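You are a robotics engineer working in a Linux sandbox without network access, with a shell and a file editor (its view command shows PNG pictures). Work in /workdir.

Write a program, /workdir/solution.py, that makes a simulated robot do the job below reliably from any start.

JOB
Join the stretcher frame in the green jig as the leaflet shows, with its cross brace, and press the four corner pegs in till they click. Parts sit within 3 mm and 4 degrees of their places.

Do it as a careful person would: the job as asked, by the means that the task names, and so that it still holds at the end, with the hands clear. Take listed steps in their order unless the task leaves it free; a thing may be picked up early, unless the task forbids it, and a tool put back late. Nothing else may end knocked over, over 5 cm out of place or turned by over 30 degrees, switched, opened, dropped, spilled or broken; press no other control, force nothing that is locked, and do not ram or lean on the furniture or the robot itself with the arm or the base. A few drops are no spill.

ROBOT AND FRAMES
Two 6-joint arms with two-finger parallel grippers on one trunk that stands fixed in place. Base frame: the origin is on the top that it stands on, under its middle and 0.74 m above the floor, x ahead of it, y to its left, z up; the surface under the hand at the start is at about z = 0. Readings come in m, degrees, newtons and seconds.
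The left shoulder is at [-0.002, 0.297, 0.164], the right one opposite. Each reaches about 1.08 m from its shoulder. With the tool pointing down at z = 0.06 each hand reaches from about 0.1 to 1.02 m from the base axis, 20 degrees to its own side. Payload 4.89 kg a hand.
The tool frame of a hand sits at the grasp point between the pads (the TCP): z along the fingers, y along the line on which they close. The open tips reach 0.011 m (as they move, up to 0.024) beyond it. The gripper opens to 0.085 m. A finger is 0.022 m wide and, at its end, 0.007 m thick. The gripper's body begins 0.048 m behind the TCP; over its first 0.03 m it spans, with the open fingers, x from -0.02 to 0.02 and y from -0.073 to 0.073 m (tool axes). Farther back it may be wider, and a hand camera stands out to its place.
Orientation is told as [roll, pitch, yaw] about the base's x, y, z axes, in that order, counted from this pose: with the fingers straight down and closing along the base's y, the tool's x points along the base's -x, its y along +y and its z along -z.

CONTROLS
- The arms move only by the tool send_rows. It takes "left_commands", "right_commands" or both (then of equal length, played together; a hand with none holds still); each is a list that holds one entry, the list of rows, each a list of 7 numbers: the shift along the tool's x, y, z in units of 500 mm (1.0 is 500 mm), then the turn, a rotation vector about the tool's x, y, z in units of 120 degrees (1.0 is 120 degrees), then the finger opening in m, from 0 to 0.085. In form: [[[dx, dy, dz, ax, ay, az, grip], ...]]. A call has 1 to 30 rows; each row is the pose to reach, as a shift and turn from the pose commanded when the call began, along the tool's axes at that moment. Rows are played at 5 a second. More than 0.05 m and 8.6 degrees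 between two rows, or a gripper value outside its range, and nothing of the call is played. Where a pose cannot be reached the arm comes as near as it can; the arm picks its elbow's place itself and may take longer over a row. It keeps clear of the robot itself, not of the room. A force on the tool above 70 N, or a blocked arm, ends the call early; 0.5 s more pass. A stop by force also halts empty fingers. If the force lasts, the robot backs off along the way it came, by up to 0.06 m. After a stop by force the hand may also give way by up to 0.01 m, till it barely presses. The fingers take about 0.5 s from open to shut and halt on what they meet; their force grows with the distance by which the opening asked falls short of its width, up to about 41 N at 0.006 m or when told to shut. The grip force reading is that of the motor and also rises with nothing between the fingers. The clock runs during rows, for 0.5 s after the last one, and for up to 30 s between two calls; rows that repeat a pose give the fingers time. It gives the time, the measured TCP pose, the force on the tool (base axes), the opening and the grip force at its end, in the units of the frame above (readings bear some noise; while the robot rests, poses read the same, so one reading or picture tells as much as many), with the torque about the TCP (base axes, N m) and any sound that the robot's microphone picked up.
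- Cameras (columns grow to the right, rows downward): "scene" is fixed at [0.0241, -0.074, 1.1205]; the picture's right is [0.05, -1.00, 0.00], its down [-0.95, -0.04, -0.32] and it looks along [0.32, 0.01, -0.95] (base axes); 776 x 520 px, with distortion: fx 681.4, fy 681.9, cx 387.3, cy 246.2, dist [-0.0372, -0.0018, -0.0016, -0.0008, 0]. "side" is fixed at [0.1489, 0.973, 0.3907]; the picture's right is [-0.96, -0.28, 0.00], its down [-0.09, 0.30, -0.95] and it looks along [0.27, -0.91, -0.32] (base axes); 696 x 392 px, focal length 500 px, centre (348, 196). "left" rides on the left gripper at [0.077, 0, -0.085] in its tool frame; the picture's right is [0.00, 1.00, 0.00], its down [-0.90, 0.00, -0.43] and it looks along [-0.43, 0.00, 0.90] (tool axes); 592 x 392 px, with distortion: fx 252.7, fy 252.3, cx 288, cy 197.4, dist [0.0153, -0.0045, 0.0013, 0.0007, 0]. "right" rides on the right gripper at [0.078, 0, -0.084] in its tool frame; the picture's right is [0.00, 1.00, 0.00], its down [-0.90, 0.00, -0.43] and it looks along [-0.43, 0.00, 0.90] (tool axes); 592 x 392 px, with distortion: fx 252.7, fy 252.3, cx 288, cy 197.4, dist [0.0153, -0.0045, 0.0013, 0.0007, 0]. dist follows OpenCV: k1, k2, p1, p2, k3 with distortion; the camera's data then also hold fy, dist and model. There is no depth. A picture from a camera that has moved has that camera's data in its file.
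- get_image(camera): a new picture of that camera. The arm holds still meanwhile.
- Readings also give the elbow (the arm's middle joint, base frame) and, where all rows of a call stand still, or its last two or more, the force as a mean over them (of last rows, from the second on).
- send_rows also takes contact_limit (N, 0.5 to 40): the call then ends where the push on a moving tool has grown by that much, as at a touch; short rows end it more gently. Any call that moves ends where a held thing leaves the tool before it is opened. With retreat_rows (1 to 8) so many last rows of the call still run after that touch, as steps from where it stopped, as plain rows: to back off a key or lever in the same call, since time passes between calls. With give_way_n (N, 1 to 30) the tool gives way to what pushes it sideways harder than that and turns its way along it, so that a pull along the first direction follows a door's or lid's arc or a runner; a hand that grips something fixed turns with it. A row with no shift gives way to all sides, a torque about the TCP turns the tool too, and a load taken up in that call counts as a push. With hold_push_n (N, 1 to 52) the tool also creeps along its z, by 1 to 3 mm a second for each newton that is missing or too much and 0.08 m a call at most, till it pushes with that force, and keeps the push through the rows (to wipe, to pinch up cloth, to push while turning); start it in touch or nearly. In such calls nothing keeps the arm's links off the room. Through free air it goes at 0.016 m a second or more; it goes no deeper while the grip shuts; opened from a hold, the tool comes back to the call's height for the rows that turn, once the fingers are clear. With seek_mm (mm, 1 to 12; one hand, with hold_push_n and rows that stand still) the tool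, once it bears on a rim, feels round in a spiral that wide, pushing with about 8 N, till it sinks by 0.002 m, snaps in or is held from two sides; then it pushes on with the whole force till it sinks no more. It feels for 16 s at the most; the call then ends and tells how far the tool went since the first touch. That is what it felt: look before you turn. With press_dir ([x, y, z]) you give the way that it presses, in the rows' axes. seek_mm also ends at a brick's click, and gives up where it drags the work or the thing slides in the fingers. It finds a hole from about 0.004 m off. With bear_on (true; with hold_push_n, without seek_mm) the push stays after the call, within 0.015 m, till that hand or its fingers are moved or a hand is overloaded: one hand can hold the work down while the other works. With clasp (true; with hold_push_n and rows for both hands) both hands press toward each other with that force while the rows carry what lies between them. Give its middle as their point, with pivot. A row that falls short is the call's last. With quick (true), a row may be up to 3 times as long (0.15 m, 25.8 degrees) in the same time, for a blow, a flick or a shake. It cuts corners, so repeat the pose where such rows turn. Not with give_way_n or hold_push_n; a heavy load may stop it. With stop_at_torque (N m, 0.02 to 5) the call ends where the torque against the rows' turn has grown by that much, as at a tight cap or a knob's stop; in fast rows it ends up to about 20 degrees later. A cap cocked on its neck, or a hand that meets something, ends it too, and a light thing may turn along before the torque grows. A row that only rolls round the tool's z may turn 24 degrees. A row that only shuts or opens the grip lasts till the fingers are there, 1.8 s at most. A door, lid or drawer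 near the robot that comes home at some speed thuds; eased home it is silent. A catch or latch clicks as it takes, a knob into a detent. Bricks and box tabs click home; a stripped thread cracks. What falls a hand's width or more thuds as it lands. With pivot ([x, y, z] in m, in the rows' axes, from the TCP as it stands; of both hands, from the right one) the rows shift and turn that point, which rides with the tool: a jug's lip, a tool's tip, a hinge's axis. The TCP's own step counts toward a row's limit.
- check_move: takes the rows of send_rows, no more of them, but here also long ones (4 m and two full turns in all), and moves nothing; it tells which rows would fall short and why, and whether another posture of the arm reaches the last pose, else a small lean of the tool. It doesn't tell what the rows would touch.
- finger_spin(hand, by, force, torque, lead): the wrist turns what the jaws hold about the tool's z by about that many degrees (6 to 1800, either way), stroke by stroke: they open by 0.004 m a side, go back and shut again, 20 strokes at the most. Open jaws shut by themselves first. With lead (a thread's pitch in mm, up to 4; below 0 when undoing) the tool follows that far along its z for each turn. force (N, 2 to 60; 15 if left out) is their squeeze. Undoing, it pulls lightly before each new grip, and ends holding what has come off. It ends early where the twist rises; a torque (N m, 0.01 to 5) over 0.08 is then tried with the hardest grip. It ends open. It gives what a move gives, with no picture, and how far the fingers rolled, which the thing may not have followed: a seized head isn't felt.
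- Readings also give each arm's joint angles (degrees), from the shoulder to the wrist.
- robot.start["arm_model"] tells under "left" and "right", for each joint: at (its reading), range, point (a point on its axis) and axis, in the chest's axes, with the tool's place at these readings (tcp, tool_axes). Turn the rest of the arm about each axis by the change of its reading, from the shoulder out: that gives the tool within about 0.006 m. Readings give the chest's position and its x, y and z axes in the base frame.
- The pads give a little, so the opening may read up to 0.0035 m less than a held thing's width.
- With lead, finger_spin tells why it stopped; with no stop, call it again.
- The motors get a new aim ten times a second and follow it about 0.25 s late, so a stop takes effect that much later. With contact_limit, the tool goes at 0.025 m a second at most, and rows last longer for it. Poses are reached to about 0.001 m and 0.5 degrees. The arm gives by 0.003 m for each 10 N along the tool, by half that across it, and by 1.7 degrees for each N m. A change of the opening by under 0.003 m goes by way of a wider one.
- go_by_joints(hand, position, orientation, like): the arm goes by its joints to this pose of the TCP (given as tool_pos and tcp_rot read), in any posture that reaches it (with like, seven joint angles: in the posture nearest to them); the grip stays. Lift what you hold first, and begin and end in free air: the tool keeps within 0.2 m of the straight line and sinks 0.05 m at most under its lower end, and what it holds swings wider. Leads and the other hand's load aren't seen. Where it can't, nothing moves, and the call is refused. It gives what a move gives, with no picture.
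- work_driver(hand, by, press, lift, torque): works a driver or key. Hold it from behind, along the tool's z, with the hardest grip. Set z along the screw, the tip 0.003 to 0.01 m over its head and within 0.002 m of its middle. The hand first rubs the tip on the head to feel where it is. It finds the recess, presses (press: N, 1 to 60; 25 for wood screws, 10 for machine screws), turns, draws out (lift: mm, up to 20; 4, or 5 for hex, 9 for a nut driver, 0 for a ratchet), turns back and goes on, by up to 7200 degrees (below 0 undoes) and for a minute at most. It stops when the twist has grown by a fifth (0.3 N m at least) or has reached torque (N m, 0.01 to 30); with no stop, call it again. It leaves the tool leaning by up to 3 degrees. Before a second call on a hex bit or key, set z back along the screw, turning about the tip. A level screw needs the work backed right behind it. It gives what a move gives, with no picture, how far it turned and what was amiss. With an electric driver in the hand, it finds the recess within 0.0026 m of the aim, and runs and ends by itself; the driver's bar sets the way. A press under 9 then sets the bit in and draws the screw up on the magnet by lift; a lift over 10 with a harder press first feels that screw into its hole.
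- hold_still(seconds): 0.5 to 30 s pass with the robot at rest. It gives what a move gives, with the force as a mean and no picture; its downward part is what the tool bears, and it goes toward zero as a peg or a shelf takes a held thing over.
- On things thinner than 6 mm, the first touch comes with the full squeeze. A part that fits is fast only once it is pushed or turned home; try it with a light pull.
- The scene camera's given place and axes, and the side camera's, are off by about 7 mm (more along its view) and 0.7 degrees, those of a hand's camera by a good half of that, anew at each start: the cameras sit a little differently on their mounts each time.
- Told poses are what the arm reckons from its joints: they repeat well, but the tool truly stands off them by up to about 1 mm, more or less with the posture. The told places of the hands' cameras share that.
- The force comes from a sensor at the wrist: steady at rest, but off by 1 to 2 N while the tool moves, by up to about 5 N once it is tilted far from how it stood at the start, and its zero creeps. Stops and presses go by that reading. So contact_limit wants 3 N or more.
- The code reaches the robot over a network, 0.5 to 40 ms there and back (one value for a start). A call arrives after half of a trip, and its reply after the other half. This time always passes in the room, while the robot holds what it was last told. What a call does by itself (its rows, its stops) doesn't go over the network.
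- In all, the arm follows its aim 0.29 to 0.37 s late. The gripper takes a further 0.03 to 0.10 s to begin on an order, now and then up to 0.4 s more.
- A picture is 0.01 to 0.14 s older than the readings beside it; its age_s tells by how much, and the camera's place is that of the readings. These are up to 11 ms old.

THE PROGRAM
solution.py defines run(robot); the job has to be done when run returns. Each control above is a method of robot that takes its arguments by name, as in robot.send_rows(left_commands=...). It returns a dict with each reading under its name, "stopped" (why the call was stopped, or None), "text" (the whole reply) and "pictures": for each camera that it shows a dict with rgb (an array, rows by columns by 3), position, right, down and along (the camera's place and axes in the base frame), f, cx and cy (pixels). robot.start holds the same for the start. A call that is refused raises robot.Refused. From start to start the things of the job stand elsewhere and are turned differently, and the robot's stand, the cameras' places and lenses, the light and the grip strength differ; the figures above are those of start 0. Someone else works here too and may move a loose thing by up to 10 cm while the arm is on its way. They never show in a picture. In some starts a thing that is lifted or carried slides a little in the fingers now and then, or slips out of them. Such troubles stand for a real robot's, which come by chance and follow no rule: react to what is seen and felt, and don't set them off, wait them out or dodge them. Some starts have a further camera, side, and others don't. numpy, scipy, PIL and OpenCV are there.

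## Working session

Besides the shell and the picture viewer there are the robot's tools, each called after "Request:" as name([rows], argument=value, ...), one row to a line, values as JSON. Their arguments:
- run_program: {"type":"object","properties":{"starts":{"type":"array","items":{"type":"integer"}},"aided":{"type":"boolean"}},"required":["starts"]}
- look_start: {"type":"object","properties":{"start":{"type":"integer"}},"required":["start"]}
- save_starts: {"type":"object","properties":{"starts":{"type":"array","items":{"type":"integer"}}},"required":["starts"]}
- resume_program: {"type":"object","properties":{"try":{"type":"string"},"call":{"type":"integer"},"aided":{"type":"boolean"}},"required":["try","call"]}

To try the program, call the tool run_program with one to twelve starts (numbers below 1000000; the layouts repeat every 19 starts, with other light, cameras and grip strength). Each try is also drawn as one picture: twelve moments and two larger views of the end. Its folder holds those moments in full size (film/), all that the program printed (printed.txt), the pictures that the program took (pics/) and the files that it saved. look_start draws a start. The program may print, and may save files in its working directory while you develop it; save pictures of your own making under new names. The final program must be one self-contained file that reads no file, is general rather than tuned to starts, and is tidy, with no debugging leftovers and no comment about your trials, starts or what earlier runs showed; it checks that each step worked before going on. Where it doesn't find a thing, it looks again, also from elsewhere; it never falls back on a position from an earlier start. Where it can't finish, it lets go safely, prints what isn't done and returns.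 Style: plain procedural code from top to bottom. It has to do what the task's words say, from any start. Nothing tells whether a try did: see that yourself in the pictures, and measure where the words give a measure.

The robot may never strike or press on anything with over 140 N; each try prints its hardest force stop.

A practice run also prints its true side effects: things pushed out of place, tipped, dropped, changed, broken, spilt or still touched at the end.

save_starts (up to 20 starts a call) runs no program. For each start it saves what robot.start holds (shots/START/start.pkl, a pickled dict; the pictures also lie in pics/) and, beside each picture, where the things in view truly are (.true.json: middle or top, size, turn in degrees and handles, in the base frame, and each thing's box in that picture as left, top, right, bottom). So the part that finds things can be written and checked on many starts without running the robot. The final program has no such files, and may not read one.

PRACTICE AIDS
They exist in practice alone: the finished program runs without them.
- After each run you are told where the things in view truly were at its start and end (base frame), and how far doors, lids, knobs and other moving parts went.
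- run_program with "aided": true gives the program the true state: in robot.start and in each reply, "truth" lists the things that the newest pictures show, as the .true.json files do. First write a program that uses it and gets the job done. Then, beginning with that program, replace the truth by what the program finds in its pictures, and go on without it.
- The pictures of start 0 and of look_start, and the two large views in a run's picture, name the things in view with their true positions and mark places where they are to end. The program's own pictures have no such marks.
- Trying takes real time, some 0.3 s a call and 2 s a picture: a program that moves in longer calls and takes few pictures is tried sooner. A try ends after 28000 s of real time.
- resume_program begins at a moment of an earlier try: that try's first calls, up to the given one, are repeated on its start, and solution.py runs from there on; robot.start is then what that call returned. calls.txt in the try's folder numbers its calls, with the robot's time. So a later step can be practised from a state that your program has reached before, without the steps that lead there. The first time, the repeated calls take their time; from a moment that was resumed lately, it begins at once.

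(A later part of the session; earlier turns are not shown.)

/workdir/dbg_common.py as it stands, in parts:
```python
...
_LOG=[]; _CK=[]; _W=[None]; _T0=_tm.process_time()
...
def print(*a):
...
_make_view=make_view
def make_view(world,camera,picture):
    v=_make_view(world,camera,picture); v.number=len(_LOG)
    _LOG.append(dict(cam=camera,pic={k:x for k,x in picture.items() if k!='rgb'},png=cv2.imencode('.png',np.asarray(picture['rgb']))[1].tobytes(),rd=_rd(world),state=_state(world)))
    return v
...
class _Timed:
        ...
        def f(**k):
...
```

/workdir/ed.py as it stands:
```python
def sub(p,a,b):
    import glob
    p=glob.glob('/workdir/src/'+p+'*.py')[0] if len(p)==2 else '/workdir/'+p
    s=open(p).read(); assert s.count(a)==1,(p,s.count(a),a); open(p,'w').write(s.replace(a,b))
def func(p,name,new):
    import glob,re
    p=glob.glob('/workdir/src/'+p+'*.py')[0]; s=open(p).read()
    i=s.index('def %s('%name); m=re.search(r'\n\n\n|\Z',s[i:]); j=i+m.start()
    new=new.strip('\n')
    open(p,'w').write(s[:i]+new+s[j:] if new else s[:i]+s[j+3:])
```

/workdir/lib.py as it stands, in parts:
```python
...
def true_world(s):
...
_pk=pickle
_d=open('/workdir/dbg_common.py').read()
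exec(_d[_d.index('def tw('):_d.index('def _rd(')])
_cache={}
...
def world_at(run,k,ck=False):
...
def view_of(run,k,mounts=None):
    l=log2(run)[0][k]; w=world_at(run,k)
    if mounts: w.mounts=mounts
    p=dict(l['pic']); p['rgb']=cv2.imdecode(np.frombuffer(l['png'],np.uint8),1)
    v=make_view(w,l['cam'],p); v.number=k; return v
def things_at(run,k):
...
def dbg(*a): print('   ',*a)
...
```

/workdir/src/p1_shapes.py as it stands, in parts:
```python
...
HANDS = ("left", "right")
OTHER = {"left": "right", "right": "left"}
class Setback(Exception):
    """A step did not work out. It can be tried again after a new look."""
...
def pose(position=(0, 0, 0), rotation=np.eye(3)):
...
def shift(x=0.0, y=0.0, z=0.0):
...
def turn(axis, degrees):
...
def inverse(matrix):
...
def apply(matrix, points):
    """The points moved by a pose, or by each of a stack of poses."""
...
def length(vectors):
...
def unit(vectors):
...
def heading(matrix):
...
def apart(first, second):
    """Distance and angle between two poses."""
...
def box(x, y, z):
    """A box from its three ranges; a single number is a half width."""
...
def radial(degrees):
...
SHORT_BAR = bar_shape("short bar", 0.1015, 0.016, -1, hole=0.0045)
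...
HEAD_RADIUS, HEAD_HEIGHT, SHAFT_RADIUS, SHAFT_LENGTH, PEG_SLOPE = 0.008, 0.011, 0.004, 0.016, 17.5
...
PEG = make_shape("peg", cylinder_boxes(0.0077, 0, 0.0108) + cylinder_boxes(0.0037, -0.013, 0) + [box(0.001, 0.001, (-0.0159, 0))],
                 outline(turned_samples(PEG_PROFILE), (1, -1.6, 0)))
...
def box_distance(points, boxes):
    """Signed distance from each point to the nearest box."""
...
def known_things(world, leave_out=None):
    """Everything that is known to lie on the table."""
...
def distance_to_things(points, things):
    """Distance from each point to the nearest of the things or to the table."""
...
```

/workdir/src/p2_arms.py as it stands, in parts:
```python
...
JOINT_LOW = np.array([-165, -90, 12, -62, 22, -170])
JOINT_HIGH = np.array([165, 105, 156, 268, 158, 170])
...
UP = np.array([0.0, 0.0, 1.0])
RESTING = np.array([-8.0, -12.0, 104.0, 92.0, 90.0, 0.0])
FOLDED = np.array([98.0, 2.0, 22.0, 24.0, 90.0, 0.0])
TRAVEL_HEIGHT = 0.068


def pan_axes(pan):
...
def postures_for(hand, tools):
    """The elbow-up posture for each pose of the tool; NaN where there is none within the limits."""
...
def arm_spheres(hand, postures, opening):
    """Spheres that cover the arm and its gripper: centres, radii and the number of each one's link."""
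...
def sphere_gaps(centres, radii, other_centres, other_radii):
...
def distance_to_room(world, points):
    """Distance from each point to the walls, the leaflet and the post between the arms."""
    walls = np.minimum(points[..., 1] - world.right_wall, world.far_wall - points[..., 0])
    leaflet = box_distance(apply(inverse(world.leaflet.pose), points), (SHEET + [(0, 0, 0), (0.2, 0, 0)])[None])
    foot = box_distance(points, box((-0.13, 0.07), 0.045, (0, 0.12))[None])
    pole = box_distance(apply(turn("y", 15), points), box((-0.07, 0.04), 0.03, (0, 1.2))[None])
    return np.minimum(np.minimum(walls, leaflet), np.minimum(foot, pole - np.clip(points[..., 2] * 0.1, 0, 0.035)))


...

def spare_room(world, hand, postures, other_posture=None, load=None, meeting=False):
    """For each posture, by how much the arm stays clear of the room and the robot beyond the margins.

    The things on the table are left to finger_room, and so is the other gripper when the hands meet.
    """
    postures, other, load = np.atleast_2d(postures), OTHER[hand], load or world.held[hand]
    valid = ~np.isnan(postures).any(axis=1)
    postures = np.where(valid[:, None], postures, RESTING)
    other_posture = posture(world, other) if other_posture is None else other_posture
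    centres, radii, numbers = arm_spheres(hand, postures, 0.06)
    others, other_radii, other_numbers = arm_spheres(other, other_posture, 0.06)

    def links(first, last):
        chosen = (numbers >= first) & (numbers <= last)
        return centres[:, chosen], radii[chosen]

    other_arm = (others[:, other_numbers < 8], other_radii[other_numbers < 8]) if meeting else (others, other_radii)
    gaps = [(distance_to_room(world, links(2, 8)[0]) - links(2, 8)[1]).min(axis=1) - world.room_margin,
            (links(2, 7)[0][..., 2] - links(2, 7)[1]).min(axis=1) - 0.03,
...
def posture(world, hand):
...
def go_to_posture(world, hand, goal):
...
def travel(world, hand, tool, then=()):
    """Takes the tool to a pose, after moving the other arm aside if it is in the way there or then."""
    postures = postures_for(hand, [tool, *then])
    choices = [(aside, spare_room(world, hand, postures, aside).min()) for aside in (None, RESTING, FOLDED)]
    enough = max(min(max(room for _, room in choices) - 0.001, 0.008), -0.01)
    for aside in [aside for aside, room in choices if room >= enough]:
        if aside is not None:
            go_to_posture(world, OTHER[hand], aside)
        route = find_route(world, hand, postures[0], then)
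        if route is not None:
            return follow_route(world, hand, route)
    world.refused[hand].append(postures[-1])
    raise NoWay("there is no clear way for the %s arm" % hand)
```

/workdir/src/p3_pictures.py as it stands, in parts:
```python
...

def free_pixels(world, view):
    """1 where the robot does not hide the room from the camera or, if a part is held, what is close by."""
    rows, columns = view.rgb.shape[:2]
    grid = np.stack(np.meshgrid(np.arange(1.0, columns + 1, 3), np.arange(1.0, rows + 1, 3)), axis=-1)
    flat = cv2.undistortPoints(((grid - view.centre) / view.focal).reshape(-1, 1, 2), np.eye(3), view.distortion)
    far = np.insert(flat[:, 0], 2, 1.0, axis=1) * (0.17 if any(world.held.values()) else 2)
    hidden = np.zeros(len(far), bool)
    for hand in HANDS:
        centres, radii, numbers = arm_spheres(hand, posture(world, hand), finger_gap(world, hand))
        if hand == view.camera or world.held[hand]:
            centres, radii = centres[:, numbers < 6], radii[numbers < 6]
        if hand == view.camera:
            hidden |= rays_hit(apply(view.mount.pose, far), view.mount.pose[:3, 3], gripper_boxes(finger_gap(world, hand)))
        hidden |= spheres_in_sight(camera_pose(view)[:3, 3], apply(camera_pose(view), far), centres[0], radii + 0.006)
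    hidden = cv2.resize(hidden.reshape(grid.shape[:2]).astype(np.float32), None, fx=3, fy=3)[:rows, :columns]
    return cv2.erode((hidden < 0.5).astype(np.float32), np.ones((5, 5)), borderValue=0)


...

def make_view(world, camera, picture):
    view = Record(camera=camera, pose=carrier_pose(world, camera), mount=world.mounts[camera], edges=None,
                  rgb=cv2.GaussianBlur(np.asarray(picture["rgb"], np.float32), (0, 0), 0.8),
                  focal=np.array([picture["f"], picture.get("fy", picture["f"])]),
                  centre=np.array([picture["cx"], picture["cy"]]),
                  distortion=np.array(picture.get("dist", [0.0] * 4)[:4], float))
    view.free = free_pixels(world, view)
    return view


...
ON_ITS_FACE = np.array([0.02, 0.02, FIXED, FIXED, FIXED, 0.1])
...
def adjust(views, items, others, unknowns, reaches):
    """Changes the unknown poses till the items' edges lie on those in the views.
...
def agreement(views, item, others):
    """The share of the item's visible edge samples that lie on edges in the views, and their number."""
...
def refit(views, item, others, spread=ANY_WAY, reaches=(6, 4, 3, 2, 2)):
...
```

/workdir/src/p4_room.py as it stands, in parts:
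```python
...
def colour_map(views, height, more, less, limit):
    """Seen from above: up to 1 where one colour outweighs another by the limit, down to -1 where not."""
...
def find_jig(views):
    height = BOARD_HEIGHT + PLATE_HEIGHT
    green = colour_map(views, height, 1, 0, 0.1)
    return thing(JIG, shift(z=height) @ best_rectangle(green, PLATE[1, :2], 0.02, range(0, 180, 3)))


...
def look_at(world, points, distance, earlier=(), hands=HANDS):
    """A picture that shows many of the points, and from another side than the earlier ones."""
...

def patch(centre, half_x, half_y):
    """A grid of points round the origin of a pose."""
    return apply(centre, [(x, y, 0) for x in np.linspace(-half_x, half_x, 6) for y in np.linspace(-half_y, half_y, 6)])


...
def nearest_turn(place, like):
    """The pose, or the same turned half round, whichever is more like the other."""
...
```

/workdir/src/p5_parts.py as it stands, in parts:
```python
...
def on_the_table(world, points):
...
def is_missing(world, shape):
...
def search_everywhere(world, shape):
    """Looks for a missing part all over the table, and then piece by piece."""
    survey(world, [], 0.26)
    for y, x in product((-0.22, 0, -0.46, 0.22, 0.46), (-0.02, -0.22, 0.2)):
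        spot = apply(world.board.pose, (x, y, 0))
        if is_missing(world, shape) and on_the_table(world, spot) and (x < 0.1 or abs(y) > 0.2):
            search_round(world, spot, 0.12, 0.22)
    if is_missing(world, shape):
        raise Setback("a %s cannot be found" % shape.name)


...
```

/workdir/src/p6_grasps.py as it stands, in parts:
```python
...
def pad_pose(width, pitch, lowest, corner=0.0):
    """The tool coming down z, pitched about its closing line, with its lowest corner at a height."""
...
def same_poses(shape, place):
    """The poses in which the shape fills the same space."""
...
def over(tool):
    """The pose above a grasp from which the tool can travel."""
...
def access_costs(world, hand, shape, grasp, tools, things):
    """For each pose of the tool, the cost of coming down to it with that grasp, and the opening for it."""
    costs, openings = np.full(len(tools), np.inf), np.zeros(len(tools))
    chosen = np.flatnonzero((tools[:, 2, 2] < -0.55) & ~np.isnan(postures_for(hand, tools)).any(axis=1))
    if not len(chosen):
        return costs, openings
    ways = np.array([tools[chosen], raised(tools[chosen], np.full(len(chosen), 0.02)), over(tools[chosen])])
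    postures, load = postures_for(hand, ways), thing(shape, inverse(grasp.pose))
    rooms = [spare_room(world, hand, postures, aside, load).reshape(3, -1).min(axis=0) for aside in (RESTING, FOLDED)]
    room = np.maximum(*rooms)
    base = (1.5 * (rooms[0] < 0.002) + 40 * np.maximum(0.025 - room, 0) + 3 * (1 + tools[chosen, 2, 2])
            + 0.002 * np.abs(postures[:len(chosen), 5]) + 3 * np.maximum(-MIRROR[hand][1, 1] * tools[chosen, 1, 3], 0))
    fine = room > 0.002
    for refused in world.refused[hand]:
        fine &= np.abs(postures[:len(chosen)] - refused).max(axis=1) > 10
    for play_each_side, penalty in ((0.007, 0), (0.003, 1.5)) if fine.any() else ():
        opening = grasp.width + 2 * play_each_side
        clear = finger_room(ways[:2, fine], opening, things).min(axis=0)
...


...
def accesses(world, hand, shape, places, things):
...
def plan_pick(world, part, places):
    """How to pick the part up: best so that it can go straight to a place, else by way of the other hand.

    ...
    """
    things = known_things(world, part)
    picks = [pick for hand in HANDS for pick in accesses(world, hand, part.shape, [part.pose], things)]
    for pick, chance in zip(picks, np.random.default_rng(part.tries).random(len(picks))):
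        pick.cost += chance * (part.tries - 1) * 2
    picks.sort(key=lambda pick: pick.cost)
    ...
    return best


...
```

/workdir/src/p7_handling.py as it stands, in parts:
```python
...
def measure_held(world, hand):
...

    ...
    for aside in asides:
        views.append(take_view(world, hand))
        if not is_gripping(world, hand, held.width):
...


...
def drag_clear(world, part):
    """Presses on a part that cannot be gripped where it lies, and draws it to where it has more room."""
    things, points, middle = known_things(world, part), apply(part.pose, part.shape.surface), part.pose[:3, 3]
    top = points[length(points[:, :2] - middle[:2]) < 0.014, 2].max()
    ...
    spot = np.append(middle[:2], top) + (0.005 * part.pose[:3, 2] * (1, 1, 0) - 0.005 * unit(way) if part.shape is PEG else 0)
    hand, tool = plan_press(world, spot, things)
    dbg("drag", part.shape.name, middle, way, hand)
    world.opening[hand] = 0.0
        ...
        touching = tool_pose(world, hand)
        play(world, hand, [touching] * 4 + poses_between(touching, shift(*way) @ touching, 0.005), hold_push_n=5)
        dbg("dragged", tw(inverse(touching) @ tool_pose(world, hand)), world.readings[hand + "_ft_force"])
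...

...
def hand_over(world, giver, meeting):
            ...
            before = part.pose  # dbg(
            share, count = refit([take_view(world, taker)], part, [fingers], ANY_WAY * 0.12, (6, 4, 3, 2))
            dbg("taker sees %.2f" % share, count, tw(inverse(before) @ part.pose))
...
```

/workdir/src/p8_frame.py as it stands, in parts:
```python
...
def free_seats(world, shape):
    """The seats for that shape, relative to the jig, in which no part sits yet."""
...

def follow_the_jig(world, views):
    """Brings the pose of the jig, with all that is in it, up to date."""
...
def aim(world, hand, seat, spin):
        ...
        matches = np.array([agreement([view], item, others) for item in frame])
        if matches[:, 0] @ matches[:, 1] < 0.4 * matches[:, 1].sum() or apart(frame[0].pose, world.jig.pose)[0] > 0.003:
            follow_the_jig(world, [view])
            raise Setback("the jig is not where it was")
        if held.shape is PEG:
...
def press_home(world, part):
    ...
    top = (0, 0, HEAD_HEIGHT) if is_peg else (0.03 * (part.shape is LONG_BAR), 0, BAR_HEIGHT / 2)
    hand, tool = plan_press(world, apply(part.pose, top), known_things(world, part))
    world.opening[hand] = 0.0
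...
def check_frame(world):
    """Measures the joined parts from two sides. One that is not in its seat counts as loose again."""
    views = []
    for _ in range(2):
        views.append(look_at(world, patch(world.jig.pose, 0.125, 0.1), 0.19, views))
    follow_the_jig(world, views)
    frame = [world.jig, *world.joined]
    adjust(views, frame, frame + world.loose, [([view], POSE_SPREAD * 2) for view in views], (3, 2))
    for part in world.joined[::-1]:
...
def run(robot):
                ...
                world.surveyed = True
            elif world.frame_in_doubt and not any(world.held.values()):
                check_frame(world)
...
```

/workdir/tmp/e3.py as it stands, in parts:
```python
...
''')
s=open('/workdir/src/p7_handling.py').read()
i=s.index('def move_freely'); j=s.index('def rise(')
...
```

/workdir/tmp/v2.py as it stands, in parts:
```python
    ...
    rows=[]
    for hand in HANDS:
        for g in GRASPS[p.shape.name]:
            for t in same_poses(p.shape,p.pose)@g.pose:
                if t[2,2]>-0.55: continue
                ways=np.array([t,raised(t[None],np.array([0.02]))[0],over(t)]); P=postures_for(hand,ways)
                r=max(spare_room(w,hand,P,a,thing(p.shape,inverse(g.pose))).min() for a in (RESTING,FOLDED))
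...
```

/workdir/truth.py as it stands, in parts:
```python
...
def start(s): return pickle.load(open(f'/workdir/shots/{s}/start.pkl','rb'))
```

```bash
cd /workdir; cp -r src src_bak21; cat > tmp/e1.py <<'E'
from ed import *
# masks
sub('p3','''def free_pixels(world, view):
    """1 where the robot does not hide the room from the camera or, if a part is held, what is close by."""''',
'''def free_pixels(world, view, close):
    """1 where the robot does not hide the room from the camera or, with close, a part that is held."""''')
sub('p3','(0.17 if any(world.held.values()) else 2)','(0.17 if close else 2)')
sub('p3','if hand == view.camera or world.held[hand]:','if hand == view.camera or close and world.held[hand]:')
sub('p3','def make_view(world, camera, picture):','def make_view(world, camera, picture, close):')
sub('p3','free_pixels(world, view)\n','free_pixels(world, view, close)\n')
func('p3','take_view','''
def take_view(world, camera, close=False):
    return make_view(world, camera, world.robot.get_image(camera=camera)["pictures"][camera], close)
''')
sub('p7','views.append(take_view(world, hand))','views.append(take_view(world, hand, close=True))')
sub('p7','refit([take_view(world, taker)]','refit([take_view(world, taker, close=True)]')
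sub('dbg_common.py','''def make_view(world,camera,picture):
    v=_make_view(world,camera,picture); v.number=len(_LOG)
    _LOG.append(dict(cam=camera,''','''def make_view(world,camera,picture,close):
    v=_make_view(world,camera,picture,close); v.number=len(_LOG)
    _LOG.append(dict(close=close,cam=camera,''')
sub('lib.py',"v=make_view(w,l['cam'],p); v.number=k","v=make_view(w,l['cam'],p,l.get('close',any(w.held.values()) and l['cam']!='scene')); v.number=k")
# foot
sub('p2','''    foot = box_distance(points, box((-0.13, 0.07), 0.045, (0, 0.12))[None])
''','''    foot = box_distance(points, POST_FOOT)
''')
sub('p2','TRAVEL_HEIGHT = 0.068\n','''TRAVEL_HEIGHT = 0.068
POST_FOOT = np.array([box((-0.13, 0.071), 0.029, (0, 0.11)), box(0.042, 0.051, (0, 0.055))])
''')
# two views
sub('p4','''def patch(centre''','''def look_from_two_sides(world, points, distance, earlier=()):
    first = look_at(world, points, distance, earlier)
    return [first, look_at(world, points, distance, [*earlier, first])]


def patch(centre''')
sub('p5','''    views = []
    for _ in range(2):
        views.append(look_at(world, patch(shift(*centre[:2], 0.02), reach, reach), distance, views))
''','''    views = look_from_two_sides(world, patch(shift(*centre[:2], 0.02), reach, reach), distance)
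''')
sub('p5','''        for _ in range(2):
            views.append(look_at(world, patch(world.board.pose @ shift(x, y), half_x, half_y), distance, views))
''','''        views += look_from_two_sides(world, patch(world.board.pose @ shift(x, y), half_x, half_y), distance, views)
''')
sub('p5','''    if is_missing(world, shape):
        raise Setback("a %s cannot be found"''','''    if is_missing(world, shape):
        world.frame_in_doubt = True
        raise Setback("a %s cannot be found"''')
# jig
func('p8','follow_the_jig','''
def follow_the_jig(world):
    """Brings the pose of the jig, with all that is in it, up to date. Returns two close views of it."""
    frame, wider = [world.jig, *world.joined], []
    for _ in range(3):
        views = look_from_two_sides(world, patch(world.jig.pose, 0.125, 0.1), 0.19)
        adjust(views, frame, frame + world.loose, [(frame, ON_ITS_FACE * 0.3)], (6, 4, 3, 2))
        dbg("jig", views[0].number, world.jig.pose[:3, 3], "%.1f" % heading(world.jig.pose), np.round(agreement(views, world.jig, frame + world.loose), 2))
        if agreement(views, world.jig, frame + world.loose)[0] > 0.5:
            return views
        wider += [*views, look_at(world, patch(world.jig.pose, 0.25, 0.25), 0.35, views), take_view(world, "scene")]
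        moved = nearest_turn(find_jig(wider).pose, world.jig.pose) @ inverse(world.jig.pose)
        for item in frame:
            item.pose = moved @ item.pose
        adjust(wider, [world.jig], frame, [(frame, ON_ITS_FACE)], (14, 9, 6, 4, 3, 2))
    raise Setback("the jig cannot be made out")
''')
sub('p8','''< 0.4 * matches[:, 1].sum() or apart(frame[0].pose, world.jig.pose)[0] > 0.003:
            follow_the_jig(world, [view])
''','''< 0.5 * matches[:, 1].sum() or apart(frame[0].pose, world.jig.pose)[0] > 0.003:
            world.frame_in_doubt = True
''')
sub('p8','''    views = []
    for _ in range(2):
        views.append(look_at(world, patch(world.jig.pose, 0.125, 0.1), 0.19, views))
    follow_the_jig(world, views)
    frame = [world.jig, *world.joined]
''','''    for hand in HANDS:
        if world.held[hand]:
            go_to_posture(world, hand, RESTING)
    views, frame = follow_the_jig(world), [world.jig, *world.joined]
''')
sub('p8','elif world.frame_in_doubt and not any(world.held.values()):','elif world.frame_in_doubt:')
E
python tmp/e1.py; cat > tmp/v5.py <<'E'
from lib import *
import re,glob
res=[]
for d in sorted(glob.glob('runs/021_start*'))[:12]:
    run=d[5:]
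    ks=sorted({int(m) for m in re.findall(r'\] check (\d+)',open(d+'/dbg.txt').read())})
    out=[]
    for k in ks[::2]:
        w=world_at(run,k+1); V=[view_of(run,k),view_of(run,k+1)]
        frame=[w.jig]+w.joined
        adjust(V,frame,frame+w.loose,[(frame,ON_ITS_FACE*0.3)],(6,4,3,2))
        a=agreement(V,w.jig,frame+w.loose)[0]
        j=find_jig(V); j.pose=nearest_turn(j.pose,w.jig.pose); e0=apart(j.pose,w.jig.pose)
        true=w.jig.pose; moved=j.pose@inverse(true)
        for it in frame: it.pose=moved@it.pose
        adjust(V,[w.jig],frame,[(frame,ON_ITS_FACE)],(14,9,6,4,3,2)); e1=apart(w.jig.pose,true)
        out.append('%d:%.2f(%.0f/%.0f>%.1f/%.1f)'%(len(w.joined),a,e0[0]*1000,e0[1],e1[0]*1000,e1[1]))
    print(run,*out); _cache=__import__('lib')._cache; _cache.clear()
E
python tmp/v5.py
```

```text
021_start10 1:0.90(2/0>0.2/0.0) 3:0.89(2/0>0.1/0.0) 5:0.85(478/42>485.7/40.9) 7:0.85(560/54>564.8/55.0) 9:0.70(546/57>542.1/56.3)
021_start14 1:0.90(2/0>0.1/0.0) 3:0.88(2/0>0.2/0.1) 4:0.81(32/90>25.0/89.8)
021_start19 1:0.91(5/3>0.1/0.0) 3:0.90(2/0>0.3/0.0) 4:0.84(30/90>31.2/90.1) 4:0.83(29/90>27.0/89.8) 6:0.87(34/90>35.2/90.0) 8:0.77(2/0>0.4/0.1)
021_start22 1:0.89(3/0>0.6/0.0) 3:0.88(2/0>0.1/0.0) 5:0.87(517/48>528.1/46.4) 7:0.87(528/48>533.5/45.0) 9:0.87(511/48>528.3/47.4)
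021_start24 1:0.90(4/2>0.3/0.0) 3:0.86(3/2>0.2/0.0) 5:0.83(4/2>0.1/0.0) 7:0.83(4/2>0.1/0.0) 9:0.83(683/22>697.4/23.3)
021_start30 1:0.91(2/0>0.3/0.0) 2:0.88(2/0>0.2/0.0) 4:0.75(2/0>0.2/0.0) 6:0.84(553/63>553.4/63.0) 8:0.83(468/39>482.4/40.6)
021_start31 1:0.90(2/3>0.2/0.0) 2:0.80(3/0>0.1/0.0) 4:0.84(5/3>0.3/0.0) 6:0.65(465/3>466.8/2.1) 8:0.80(29/90>25.3/90.0)
021_start32 1:0.88(4/3>0.2/0.0) 3:0.88(3/0>0.1/0.0) 5:0.86(452/42>473.2/42.0) 7:0.85(452/42>471.2/40.3) 9:0.79(505/48>505.0/48.0)
021_start34 1:0.91(4/2>0.1/0.1) 3:0.88(1/1>0.1/0.0) 5:0.85(466/43>480.5/43.7) 7:0.85(459/44>474.5/43.7) 8:0.85(1/1>0.0/0.0)
021_start4 1:0.93(2/0>0.2/0.0) 3:0.89(2/0>0.2/0.0) 5:0.88(500/42>499.6/41.9) 7:0.87(492/42>497.3/42.7) 9:0.84(460/42>484.6/38.7)
021_start6
021_start7 1:0.92(2/0>0.1/0.0) 3:0.87(2/0>0.1/0.0) 5:0.87(553/57>553.4/56.7) 7:0.87(547/57>547.4/56.7) 9:0.86(548/69>550.3/72.9)
```

```bash
cd /workdir; python - <<'E'
from ed import *
sub('p4','green = colour_map(views, height, 1, 0, 0.1)\n','green = colour_map(views, height, 1, 0, 0.1).clip(-0.15)\n')
E
python tmp/v5.py; cat > tmp/v6.py <<'E'
from lib import *
import glob
for s in range(19):
    w=true_world(s); v=make_view(w,'scene',w.robot.start['pictures']['scene'],False)
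    j=find_jig([v]); e=apart(nearest_turn(j.pose,w.jig.pose),w.jig.pose); print(s,'%.0f/%.0f'%(e[0]*1000,e[1]),end='; ')
E
python tmp/v6.py; nproc
```

```text
021_start10 1:0.90(2/0>0.2/0.0) 3:0.89(2/0>0.1/0.0) 5:0.85(2/0>0.1/0.0) 7:0.85(2/0>0.3/0.1) 9:0.70(3/0>0.4/0.1)
021_start14 1:0.90(2/0>0.1/0.0) 3:0.88(2/0>0.2/0.1) 4:0.81(2/0>0.2/0.0)
021_start19 1:0.91(4/3>0.1/0.0) 3:0.90(2/0>0.3/0.0) 4:0.84(7/3>0.1/0.0) 4:0.83(5/3>0.3/0.0) 6:0.87(37/90>35.2/90.0) 8:0.77(2/0>0.4/0.1)
021_start22 1:0.89(3/0>0.6/0.0) 3:0.88(2/0>0.1/0.0) 5:0.87(2/0>0.1/0.1) 7:0.87(2/0>0.1/0.0) 9:0.87(2/0>0.1/0.0)
021_start24 1:0.90(4/2>0.3/0.0) 3:0.86(3/2>0.2/0.0) 5:0.83(4/2>0.1/0.0) 7:0.83(4/2>0.1/0.0) 9:0.83(3/2>0.5/0.0)
021_start30 1:0.91(2/0>0.3/0.0) 2:0.88(2/0>0.2/0.0) 4:0.75(2/0>0.2/0.0) 6:0.84(2/0>0.2/0.0) 8:0.83(2/0>0.1/0.1)
021_start31 1:0.90(2/0>0.2/0.0) 2:0.80(6/3>0.1/0.0) 4:0.84(5/3>0.3/0.0) 6:0.65(5/0>0.1/0.0) 8:0.80(5/3>0.1/0.1)
021_start32 1:0.88(3/3>0.2/0.0) 3:0.88(3/0>0.1/0.0) 5:0.86(3/0>0.2/0.0) 7:0.85(3/0>0.1/0.0) 9:0.79(3/0>0.3/0.0)
021_start34 1:0.91(4/2>0.1/0.1) 3:0.88(1/1>0.1/0.0) 5:0.85(2/2>0.2/0.0) 7:0.85(2/1>0.1/0.0) 8:0.85(1/1>0.0/0.0)
021_start4 1:0.93(2/0>0.2/0.0) 3:0.89(2/0>0.2/0.0) 5:0.88(3/0>0.1/0.0) 7:0.87(2/0>0.1/0.0) 9:0.84(2/0>0.3/0.0)
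021_start6
021_start7 1:0.92(2/0>0.1/0.0) 3:0.87(2/0>0.1/0.0) 5:0.87(2/0>0.2/0.0) 7:0.87(2/0>0.1/0.1) 9:0.86(2/0>0.1/0.2)
0 9/0; 1 13/0; 2 29/0; 3 17/3; 4 9/3; 5 11/2; 6 11/0; 7 3/0; 8 12/0; 9 3/0; 10 4/0; 11 11/0; 12 16/3; 13 13/0; 14 16/0; 15 10/1; 16 18/2; 17 8/0; 18 10/1; 2
```

```bash
cd /workdir; cat > tmp/e2.py <<'E'
from ed import *
func('p6','plan_press','''
def plan_press(world, points, steepest, things):
    """The hand, and the pose of its tool, to press with closed fingers on one of the points, best on the first."""
    options = []
    for hand, (rank, point), pitch in product(HANDS, enumerate(points), {0, -12, 12, -steepest, steepest}):
        press = Record(pose=pad_pose(0.0, pitch, 0.0), width=0.0)
        tools = same_poses(PEG, shift(*point)) @ press.pose
        effort = np.nan_to_num(np.abs(postures_for(hand, tools) - posture(world, hand)).sum(axis=1) / 150)
        costs = access_costs(world, hand, PEG, press, tools, things)[0] + effort + abs(pitch) / 6 + 2 * rank
        options.append((costs.min(), hand, tools[costs.argmin()]))
    cost, hand, tool = min(options, key=lambda option: option[0])
    if np.isinf(cost):
        raise Setback("no hand can press there")
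    return hand, tool


def plan_drag(world, part, things):
    """A short level shift to where the part has more room, and the spots at which to press on it."""
    points, middle = apply(part.pose, part.shape.surface), part.pose[:3, 3]
    ways = np.array([radial(angle) * distance for angle in range(0, 360, 15) for distance in (0.02, 0.035, 0.05)])
    blocked = np.min([distance_to_things(points + 0.003 * UP + share * ways[:, None], things)
                      for share in (0.3, 0.6, 1)], axis=(0, 2)) < 0
    spine = apply(part.pose, np.outer(np.array([0, -0.3, 0.3, -0.6, 0.6]) * part.shape.bounds[1, 0], (1, 0, 0)))
    round_it = np.concatenate([spine + radial(angle) * radius for angle in range(0, 360, 30) for radius in (0.02, 0.028, 0.036)])
    room = (distance_to_things(round_it - 0.003 * UP + ways[:, None], things) > 0.001).mean(axis=1)
    from_room = distance_to_room(world, points + ways[:, None]).min(axis=1).clip(max=0.08)
    worth = room + 4 * from_room - 0.7 * length(middle + ways - world.jig.pose[:3, 3]) - 0.5 * length(ways) - 9 * blocked
    way = ways[np.argmax(worth + np.random.default_rng(part.tries).normal(0, 0.003 * part.tries, len(ways)))]
    spots = np.array([(*spot, points[length(points[:, :2] - spot) < 0.014, 2].max()) for spot in spine[:, :2]])
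    return way, spots[:1] + 0.005 * (part.pose[:3, 2] * (1, 1, 0) - unit(way)) if part.shape is PEG else spots
''')
s=open('src/p7_handling.py').read()
i=s.index('    things, points, middle = known_things(world, part), apply'); j=s.index('    dbg("drag", part')
s=s[:i]+'''    things = known_things(world, part)
    way, spots = plan_drag(world, part, things)
    hand, tool = plan_press(world, spots, 30, things)
'''+s[j:]
s=s.replace('part.shape.name, middle, way, hand)','part.shape.name, part.pose[:3, 3], way, hand, tool[:3, 3], tool[:3, 2].round(2))')
open('src/p7_handling.py','w').write(s)
sub('p8','plan_press(world, apply(part.pose, top), known_things(world, part))','plan_press(world, apply(part.pose, [top]), 12, known_things(world, part))')
E
python tmp/e2.py; cat t_plan.py; cat > tmp/v2.py <<'E'
from lib import *
run='021_start14'
for ck in (17,18,19):
    w=world_at(run,ck,True); p=[x for x in w.loose if x.shape is SHORT_BAR][0]
    places=[w.jig.pose@s for s in free_seats(w,SHORT_BAR)]
    t=time.time(); pick=plan_pick(w,p,places); print(ck,p.pose[:3,3],pick and (pick.hand,pick.cost),time.time()-t)
    t=time.time(); way,spots=plan_drag(w,p,known_things(w,p)); h,tool=plan_press(w,spots,30,known_things(w,p)); print('   ',way,h,tool[:3,3],tool[:3,2],time.time()-t)
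E
python tmp/v2.py
```

```text
from lib import *
import sys
for s in map(int,sys.argv[1:]):
    w=true_world(s); J=w.jig.pose; print('start',s,'board y',w.board.pose[1,3])
    for sh,n in PART_COUNTS:
        for p in sorted([p for p in w.loose if p.shape is sh],key=lambda p:length(p.pose[:3,3]-J[:3,3])):
            t0=time.time(); seats=free_seats(w,sh); places=[J@x@shift(z=PEG_STANDING*(sh is PEG)) for x in seats]; p.tries=1; i=0
            k=plan_pick(w,p,places); things=known_things(w,p)
            if k is None: print('   DRAG',sh.name,p.true['centre'],p.true['tilt'])
            else:
                a=best_access(w,k.hand,sh,k.grasp,places,things)
                if a: msg='direct %.1f'%a.cost; i=a.place
                else:
                    tk=accesses(w,OTHER[k.hand],sh,places,things); m=plan_meeting(w,k.hand,sh,k.grasp,tk)
                    if m: i=tk[0].place; msg='MEET %.1f %s'%(m.cost,m.pose[:3,3].round(2))
                    else: msg='PUTDOWN (takings %d)'%len(tk)
                T=k.pose@k.grasp.pose
                if not a or k.cost>2.5 or a.cost>2.5: print('  ',sh.name,p.true['centre'],p.true['tilt'],k.hand,'cost %.1f tilt %.0f open %.0f'%(k.cost,np.degrees(np.arccos(-T[2,2].clip(-1,1))),(k.opening-k.grasp.width)*500),msg,'%.1fs'%(time.time()-t0))
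            w.loose=[q for q in w.loose if q is not p]; j=thing(sh,J@seats[i]); j.seat=seats[i]; w.joined.append(j)
            if sh is PEG:
                try: plan_press(w,apply(j.pose,(0,0,HEAD_HEIGHT)),known_things(w,j))
                except Setback: print('   NO PRESS',j.pose[:3,3])
17 [ 0.1106 -0.0852  0.009 ] None 0.371995210647583
    [0.   0.05 0.  ] left [ 0.1106 -0.0852  0.0417] [-0.  0. -1.] 1.0052976608276367
18 [ 0.0929 -0.0749  0.009 ] None 0.3838973045349121
    [0.0129 0.0483 0.    ] left [ 0.0964 -0.0784  0.0435] [-0.147   0.147  -0.9781] 0.8451697826385498
19 [ 0.0951 -0.027   0.009 ] None 0.37665724754333496
    [0.0129 0.0483 0.    ] left [ 0.1084 -0.0575  0.0435] [-0.2008  0.0538 -0.9781] 0.7503242492675781
```

```bash
cd /workdir; cat > tmp/e3.py <<'E'
from ed import *
sub('p6','for distance in (0.02, 0.035, 0.05)])','for distance in (0.02, 0.035, 0.05, 0.08)])')
sub('p6','for share in (0.3, 0.6, 1)]','for share in (0.2, 0.4, 0.7, 1)]')
sub('p6','''    way = ways[np.argmax(worth + np.random.default_rng(part.tries).normal(0, 0.003 * part.tries, len(ways)))]
''','''    worth += np.random.default_rng(part.tries).normal(0, 0.003 * part.tries, len(ways))
    ways = ways[np.argsort(-worth)[:np.clip(np.sum(~blocked), 1, 24)]]
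    way = next((way for way in ways for hand in HANDS
                if accesses(world, hand, part.shape, [shift(*way) @ part.pose], things)), ways[0])
''')
sub('p6','where the part has more room, and','where the part can be gripped or has more room, and')
E
python tmp/e3.py; python tmp/v2.py
cat > t_moved.py <<'E'
"""random displacements of parts: is there a pick or a drag that leads to one?"""
from lib import *
import sys
rng=np.random.default_rng(int(sys.argv[1])); n=0; stats={}
def settle(w,p):
    others=known_things(w,p)
    for base in (0,0.014,0.034):
        pts=apply(p.pose,p.shape.surface); P=shift(z=base-pts[:,2].min())@p.pose; pts=apply(P,p.shape.surface)
        d=distance_to_things(pts,others)
        low=pts[pts[:,2]<base+0.001]
        if d.min()>-0.0005 and (distance_to_things(low,others)<0.001).mean()>0.7 and distance_to_room(w,pts).min()>-0.015 and on_the_table(w,pts).all() and min(length(pts[:,:2]-(0.06,y)).min() for y in (-.42,.42))>0.076:
            p.pose=P; return True
t0=time.time()
while time.time()-t0<float(sys.argv[2]):
    s=rng.integers(19); w=true_world(s); p=w.loose[rng.integers(len(w.loose))]; old=p.pose[:3,3].copy()
    R=turn('z',heading(p.pose)+rng.normal(0,25)) if p.shape is not PEG else turn('z',rng.uniform(0,360))@turn('x',rng.choice([0,0,90,90,180]))
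    p.pose=shift(*(old+radial(rng.uniform(0,360))*rng.uniform(0.04,0.1)))@R
    if not settle(w,p): continue
    w.joined=[]; res=None; trail=[p.pose[:3,3].round(3)]
    for k in range(4):
        p.tries=k+1; things=known_things(w,p)
        if any(accesses(w,h,p.shape,[p.pose],things) for h in HANDS): res=k; break
        try:
            way,spots=plan_drag(w,p,things); plan_press(w,spots,30,things)
        except Setback: res='nopress'; break
        p.pose=shift(*way)@p.pose; settle(w,p); trail.append(p.pose[:3,3].round(3))
    stats[res]=stats.get(res,0)+1
    if res not in (0,1): print(s,p.shape.name,res,'from',old.round(3),*trail,'head %.0f'%heading(p.pose),p.pose[2,:3].round(1),'wall %.3f %.3f'%(w.right_wall,w.far_wall),flush=True)
print(stats)
E
(OMP_NUM_THREADS=1 python t_moved.py 1 240 > tmp/m1.txt &) ; OMP_NUM_THREADS=1 python t_moved.py 2 240 > tmp/m2.txt; sleep 20; cat tmp/m1.txt tmp/m2.txt
```

```text
17 [ 0.1106 -0.0852  0.009 ] None 0.36342859268188477
    [-0.   -0.08  0.  ] left [ 0.1106 -0.0852  0.0417] [-0.  0. -1.] 1.357051134109497
18 [ 0.0929 -0.0749  0.009 ] None 0.36215853691101074
    [0.0175 0.0303 0.    ] left [ 0.0964 -0.0784  0.0435] [-0.147   0.147  -0.9781] 1.824131727218628
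19 [ 0.0951 -0.027   0.009 ] None 0.376140832901001
    [0.0091 0.0338 0.    ] left [ 0.1084 -0.0575  0.0435] [-0.2008  0.0538 -0.9781] 1.3188743591308594
6 peg 2 from [ 0.184 -0.262  0.03 ] [ 0.228 -0.297  0.022] [ 0.253 -0.321  0.008] [ 0.248 -0.341  0.008] head -96 [0. 1. 0.] wall -0.537 0.684
4 peg nopress from [ 0.134 -0.281  0.016] [ 0.057 -0.323  0.011] head -131 [ 0.  0. -1.] wall -0.537 0.684
1 peg nopress from [ 0.143 -0.067  0.016] [ 0.072 -0.049  0.008] head 30 [0. 1. 0.] wall -0.537 0.684
6 peg nopress from [ 0.136 -0.012  0.016] [0.074 0.    0.016] head -73 [0. 0. 1.] wall -0.537 0.684
2 peg 2 from [ 0.208 -0.116  0.03 ] [ 0.25  -0.08   0.042] [ 0.216 -0.071  0.022] [ 0.183 -0.062  0.008] head 158 [0. 1. 0.] wall -0.587 0.734
7 peg nopress from [ 0.493 -0.257  0.016] [ 0.485 -0.177  0.016] head -127 [0. 0. 1.] wall -0.537 0.684
2 peg nopress from [ 0.221 -0.388  0.016] [ 0.16  -0.435  0.008] head -141 [0. 1. 0.] wall -0.587 0.734
8 peg nopress from [ 0.531 -0.257  0.016] [ 0.535 -0.163  0.016] head 17 [0. 0. 1.] wall -0.587 0.734
6 peg nopress from [ 0.141 -0.067  0.016] [ 0.134 -0.118  0.008] head -21 [0. 1. 0.] wall -0.537 0.684
10 peg nopress from [ 0.429 -0.156  0.03 ] [ 0.511 -0.13   0.008] head 47 [0. 1. 0.] wall -0.537 0.684
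11 peg 2 from [ 0.337 -0.326  0.016] [ 0.371 -0.29   0.022] [ 0.389 -0.321  0.008] [ 0.383 -0.34   0.008] head 96 [0. 1. 0.] wall -0.537 0.734
5 peg nopress from [ 0.229 -0.403  0.016] [ 0.133 -0.377  0.011] head -137 [ 0.  0. -1.] wall -0.587 0.734
18 peg nopress from [ 0.478 -0.161  0.016] [ 0.509 -0.135  0.011] head -165 [ 0.  0. -1.] wall -0.537 0.684
6 peg nopress from [ 0.141 -0.067  0.016] [ 0.049 -0.04   0.008] head 47 [0. 1. 0.] wall -0.537 0.684
16 peg nopress from [ 0.135 -0.254  0.016] [ 0.084 -0.333  0.011] head -146 [ 0.  0. -1.] wall -0.537 0.684
{0: 361, 1: 34, 2: 3, 'nopress': 12}
18 peg nopress from [ 0.478 -0.161  0.016] [ 0.571 -0.129  0.016] head -48 [0. 0. 1.] wall -0.537 0.684
7 peg nopress from [ 0.434 -0.106  0.03 ] [ 0.488 -0.155  0.011] head -12 [ 0.  0. -1.] wall -0.537 0.684
0 peg 2 from [ 0.306 -0.393  0.016] [ 0.274 -0.34   0.022] [ 0.299 -0.365  0.008] [ 0.308 -0.399  0.008] head 42 [0. 1. 0.] wall -0.587 0.734
15 peg nopress from [ 0.232 -0.35   0.016] [ 0.135 -0.36   0.008] head -64 [0. 1. 0.] wall -0.537 0.684
4 peg nopress from [ 0.187 -0.311  0.016] [ 0.109 -0.348  0.011] head -121 [ 0.  0. -1.] wall -0.537 0.684
4 peg nopress from [ 0.187 -0.311  0.016] [ 0.095 -0.336  0.008] head 15 [0. 1. 0.] wall -0.537 0.684
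6 peg nopress from [ 0.141 -0.067  0.016] [ 0.114 -0.101  0.008] head -65 [0. 1. 0.] wall -0.537 0.684
1 peg nopress from [ 0.143 -0.067  0.016] [ 0.064 -0.016  0.008] head 104 [0. 1. 0.] wall -0.537 0.684
15 peg nopress from [ 0.232 -0.35   0.016] [ 0.146 -0.394  0.016] head -161 [0. 0. 1.] wall -0.537 0.684
8 peg nopress from [ 0.531 -0.257  0.016] [ 0.529 -0.175  0.008] head -91 [0. 1. 0.] wall -0.587 0.734
15 peg nopress from [ 0.166 -0.023  0.03 ] [0.089 0.001 0.008] head 131 [0. 1. 0.] wall -0.537 0.684
18 peg nopress from [ 0.478 -0.161  0.016] [ 0.551 -0.133  0.016] head -167 [0. 0. 1.] wall -0.537 0.684
{0: 422, 'nopress': 11, 1: 37, 2: 1}
```

```bash
cd /workdir; cat > tmp/v7.py <<'E'
from lib import *
import lib,re
cases=[]
for l in open('tmp/m1.txt').readlines()+open('tmp/m2.txt').readlines():
    if 'nopress' in l and 'from' in l:
        g=[np.array(x.split(),float) for x in re.findall(r'\[([^\]]*)\]',l)]; cases.append((int(l.split()[0]),g[0],g[1],g[2],float(re.search(r'head (-?\d+)',l).group(1))))
def gaps(world,hand,postures,aside,opening):
    other=OTHER[hand]
    centres, radii, numbers = arm_spheres(hand, postures, opening)
    others, other_radii, other_numbers = arm_spheres(other, aside, 0.06)
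    def links(a,b):
        c=(numbers>=a)&(numbers<=b); return centres[:,c],radii[c]
    return np.array([(distance_to_room(world, links(2, 7)[0]) - links(2, 7)[1]).min(axis=1) - world.room_margin,
    (distance_to_room(world, links(8, 8)[0]) - links(8, 8)[1]).min(axis=1) - world.room_margin,
            (links(2, 7)[0][..., 2] - links(2, 7)[1]).min(axis=1) - 0.03,
            sphere_gaps(*links(6, 8), *links(0, 2)) - 0.02,
            sphere_gaps(*links(8, 8), *links(4, 4)) - 0.02,
            sphere_gaps(*links(0, 7), others, other_radii) - 0.035,
            sphere_gaps(*links(8, 8), others, other_radii) - 0.02,
            np.minimum(postures - JOINT_LOW, JOINT_HIGH - postures).min(axis=1) * 0.004])
names='armroom griproom low self selfwrist other gripother joint'.split()
for s,old,new,zr,hd in cases:
    w=true_world(s); w.loose=[q for q in w.loose if q.shape is PEG and length(q.pose[:3,3]-old)>0.01]
    out=[]
    for pitch in (0,30,45,55):
        best=(-9,)
        for hand in HANDS:
            for sg in (1,-1):
                T=same_poses(PEG,shift(new[0],new[1],0.02))@pad_pose(0,pitch*sg,0); P=postures_for(hand,np.concatenate([T,over(T)])); ok=~np.isnan(P).any(1); ok=ok[:24]&ok[24:]
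                if not ok.any(): continue
                for a in (RESTING,FOLDED):
                    G=gaps(w,hand,P[np.tile(ok,2)],a,0.01).reshape(8,2,-1).min(1); k=G.min(0).argmax()
                    if G[:,k].min()>best[0]: best=(G[:,k].min(),hand[0],names[G[:,k].argmin()])
        out.append('%d: %.0f %s %s'%(pitch,best[0]*1000,*best[1:]) if len(best)>1 else '-')
    print(s,new,'leaf %.0f'%(distance_to_room(w,new)*1000),' | '.join(out))
print(JOINT_LOW,JOINT_HIGH); st=TR.start(0); print([ (j['range']) for j in st['arm_model']['left']['joints']] if 'joints' in st['arm_model']['left'] else st['arm_model']['left'])
E
python tmp/v7.py
```

```text
4 [ 0.057 -0.323  0.011] leaf 214 0: -50 l other | 30: -3 l armroom | 45: -4 l gripother | 55: -3 l gripother
1 [ 0.072 -0.049  0.008] leaf 20 0: -24 r armroom | 30: -5 l griproom | 45: -3 l griproom | 55: -2 l griproom
6 [0.074 0.    0.016] leaf 3 0: -40 l griproom | 30: -20 l griproom | 45: -18 l griproom | 55: -17 l griproom
7 [ 0.485 -0.177  0.016] leaf 5 0: -16 l griproom | 30: -10 l griproom | 45: -8 l griproom | 55: -7 r griproom
2 [ 0.16  -0.435  0.008] leaf 152 0: -46 l other | 30: 2 l gripother | 45: 4 r self | 55: 2 l gripother
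8 [ 0.535 -0.163  0.016] leaf 3 0: -16 r griproom | 30: -11 r griproom | 45: -9 l griproom | 55: -8 l griproom
6 [ 0.134 -0.118  0.008] leaf 109 0: 33 l armroom | 30: 54 l low | 45: 38 l low | 55: 23 r low
10 [ 0.511 -0.13   0.008] leaf 22 0: -10 l griproom | 30: -1 r griproom | 45: 1 r griproom | 55: 0 r armroom
5 [ 0.133 -0.377  0.011] leaf 210 0: -62 l other | 30: -13 l gripother | 45: -11 r self | 55: -10 l gripother
18 [ 0.509 -0.135  0.011] leaf 23 0: -10 r armroom | 30: -0 r griproom | 45: 2 l griproom | 55: 0 l griproom
6 [ 0.049 -0.04   0.008] leaf 7 0: -36 l griproom | 30: -24 l griproom | 45: -21 r griproom | 55: -21 l griproom
16 [ 0.084 -0.333  0.011] leaf 204 0: -56 l other | 30: -8 l gripother | 45: -6 l gripother | 55: -7 l gripother
18 [ 0.571 -0.129  0.016] leaf 17 0: -40 l armroom | 30: -6 r griproom | 45: -4 r griproom | 55: -3 r griproom
7 [ 0.488 -0.155  0.011] leaf -0 0: -19 l griproom | 30: -12 l griproom | 45: -10 r griproom | 55: -9 l griproom
15 [ 0.135 -0.36   0.008] leaf 177 0: -51 l other | 30: -3 l gripother | 45: -1 l gripother | 55: 0 l gripother
4 [ 0.109 -0.348  0.011] leaf 189 0: -60 l other | 30: -11 l gripother | 45: -9 l gripother | 55: -8 r self
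4 [ 0.095 -0.336  0.008] leaf 201 0: -56 l other | 30: -8 l gripother | 45: -6 l gripother | 55: -5 l gripother
6 [ 0.114 -0.101  0.008] leaf 84 0: 16 l armroom | 30: 54 l low | 45: 38 l low | 55: 23 r low
1 [ 0.064 -0.016  0.008] leaf -7 0: -41 r griproom | 30: -30 l griproom | 45: -28 l griproom | 55: -27 l griproom
15 [ 0.146 -0.394  0.016] leaf 143 0: -57 l other | 30: -8 l gripother | 45: -6 l gripother | 55: -5 l gripother
8 [ 0.529 -0.175  0.008] leaf 15 0: -7 r griproom | 30: -1 r griproom | 45: 1 r griproom | 55: 2 r griproom
15 [0.089 0.001 0.008] leaf 18 0: -26 l armroom | 30: -5 r griproom | 45: -3 l griproom | 55: -2 l griproom
18 [ 0.551 -0.133  0.016] leaf 21 0: -36 r armroom | 30: -2 r griproom | 45: -0 r griproom | 55: -2 l griproom
[-165  -90   12  -62   22 -170] [165 105 156 268 158 170]
{'at': [26.81, 18.81, 0.0, 73.51, 92.3, 90.01, 26.78], 'range': [[-170.0, 170.0], [-95.0, 112.0], [0.0, 0.0], [2.0, 164.0], [-66.0, 273.0], [-170.0, 170.0], [-175.0, 175.0]], 'point': [[0.06, 0.42, 0.0], [-0.0023, 0.2968, 0.0], [-0.0023, 0.2968, 0.0], [0.1791, 0.352, 0.4023], [0.5287, 0.1753, 0.3865], [0.4714, 0.0619, 0.3865], [0.5606, 0.0168, 0.2865]], 'axis': [[0.0, 0.0, -1.0], [0.4511, 0.8925, 0.0], [0.0, 0.0, 0.0], [0.4511, 0.8925, 0.0], [-0.4511, -0.8925, 0.0], [0.8925, -0.4511, -0.0002], [0.0001, -0.0002, 1.0]], 'slides': [False, False, False, False, False, False, False], 'tcp': [0.5606, 0.0169, 0.1445], 'tool_axes': [[-1.0, 0.0005, 0.0001], [0.0005, 1.0, 0.0002], [-0.0001, 0.0002, -1.0]]}
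```

```bash
cd /workdir; cat > tmp/e4.py <<'E'
from ed import *
sub('p2','load=None, meeting=False):','load=None, meeting=False, opening=0.06):')
sub('p2','centres, radii, numbers = arm_spheres(hand, postures, 0.06)\n    others','centres, radii, numbers = arm_spheres(hand, postures, opening)\n    others')
sub('p2','''    postures = postures_for(hand, [tool, *then])
    choices = [(aside, spare_room(world, hand, postures, aside).min()) for aside in (None, RESTING, FOLDED)]
''','''    postures, opening = postures_for(hand, [tool, *then]), world.held[hand].width if world.held[hand] else world.opening[hand]
    choices = [(aside, spare_room(world, hand, postures, aside, opening=min(opening, 0.06)).min())
               for aside in (None, RESTING, FOLDED)]
''')
sub('p6','''    rooms = [spare_room(world, hand, postures, aside, load).reshape(3, -1).min(axis=0) for aside in (RESTING, FOLDED)]
''','''    rooms = [spare_room(world, hand, postures, aside, load, opening=grasp.width + 0.014).reshape(3, -1).min(axis=0)
             for aside in (RESTING, FOLDED)]
''')
sub('p6','base = (1.5 * (rooms[0] < 0.002) + 40 * np.maximum','base = (1.5 * (rooms[0] < 0.002) + 12 * (room < 0.002) + 40 * np.maximum')
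sub('p6','fine = room > 0.002','fine = room > -0.008')
sub('p6','def plan_press(world, points, steepest, things):','def plan_press(world, points, pitches, things):')
sub('p6','{0, -12, 12, -steepest, steepest}','pitches')
sub('p7','plan_press(world, spots, 30, things)','plan_press(world, spots, (0, -12, 12, -30, 30, -45, 45), things)')
sub('p8','[top]), 12, known','[top]), (0, -12, 12), known')
sub('p7','0.005), hold_push_n=5)','0.005),\n             hold_push_n=5, press_dir=(-touching[2, :3]).tolist())')
sub('t_moved.py','spots,30,things','spots,(0,-12,12,-30,30,-45,45),things')
sub('t_plan.py','apply(j.pose,(0,0,HEAD_HEIGHT)),','apply(j.pose,[(0,0,HEAD_HEIGHT)]),(0,-12,12),')
E
python tmp/e4.py; (OMP_NUM_THREADS=1 python t_moved.py 1 240 > tmp/m3.txt &) ; OMP_NUM_THREADS=1 python t_moved.py 2 240 > tmp/m4.txt; sleep 20; cat tmp/m3.txt tmp/m4.txt
```

```text
6 peg 2 from [ 0.184 -0.262  0.03 ] [ 0.228 -0.297  0.022] [ 0.253 -0.321  0.008] [ 0.248 -0.341  0.008] head -96 [0. 1. 0.] wall -0.537 0.684
6 peg nopress from [ 0.136 -0.012  0.016] [0.074 0.    0.016] head -73 [0. 0. 1.] wall -0.537 0.684
2 peg 2 from [ 0.208 -0.116  0.03 ] [ 0.25  -0.08   0.042] [ 0.216 -0.071  0.022] [ 0.183 -0.062  0.008] head 158 [0. 1. 0.] wall -0.587 0.734
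8 peg nopress from [ 0.531 -0.257  0.016] [ 0.535 -0.163  0.016] head 17 [0. 0. 1.] wall -0.587 0.734
6 peg nopress from [ 0.141 -0.067  0.016] [ 0.134 -0.118  0.008] head -21 [0. 1. 0.] wall -0.537 0.684
11 peg 2 from [ 0.337 -0.326  0.016] [ 0.371 -0.29   0.022] [ 0.389 -0.321  0.008] [ 0.383 -0.34   0.008] head 96 [0. 1. 0.] wall -0.537 0.734
5 peg nopress from [ 0.229 -0.403  0.016] [ 0.133 -0.377  0.011] head -137 [ 0.  0. -1.] wall -0.587 0.734
{0: 342, 1: 20, 2: 3, 'nopress': 4}
7 peg nopress from [ 0.434 -0.106  0.03 ] [ 0.488 -0.155  0.011] head -12 [ 0.  0. -1.] wall -0.537 0.684
0 peg 2 from [ 0.306 -0.393  0.016] [ 0.274 -0.34   0.022] [ 0.299 -0.365  0.008] [ 0.308 -0.399  0.008] head 42 [0. 1. 0.] wall -0.587 0.734
15 peg nopress from [ 0.232 -0.35   0.016] [ 0.135 -0.36   0.008] head -64 [0. 1. 0.] wall -0.537 0.684
4 peg nopress from [ 0.187 -0.311  0.016] [ 0.109 -0.348  0.011] head -121 [ 0.  0. -1.] wall -0.537 0.684
4 peg nopress from [ 0.187 -0.311  0.016] [ 0.095 -0.336  0.008] head 15 [0. 1. 0.] wall -0.537 0.684
6 peg nopress from [ 0.141 -0.067  0.016] [ 0.114 -0.101  0.008] head -65 [0. 1. 0.] wall -0.537 0.684
1 peg nopress from [ 0.143 -0.067  0.016] [ 0.064 -0.016  0.008] head 104 [0. 1. 0.] wall -0.537 0.684
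{0: 356, 'nopress': 6, 1: 21, 2: 1}
```

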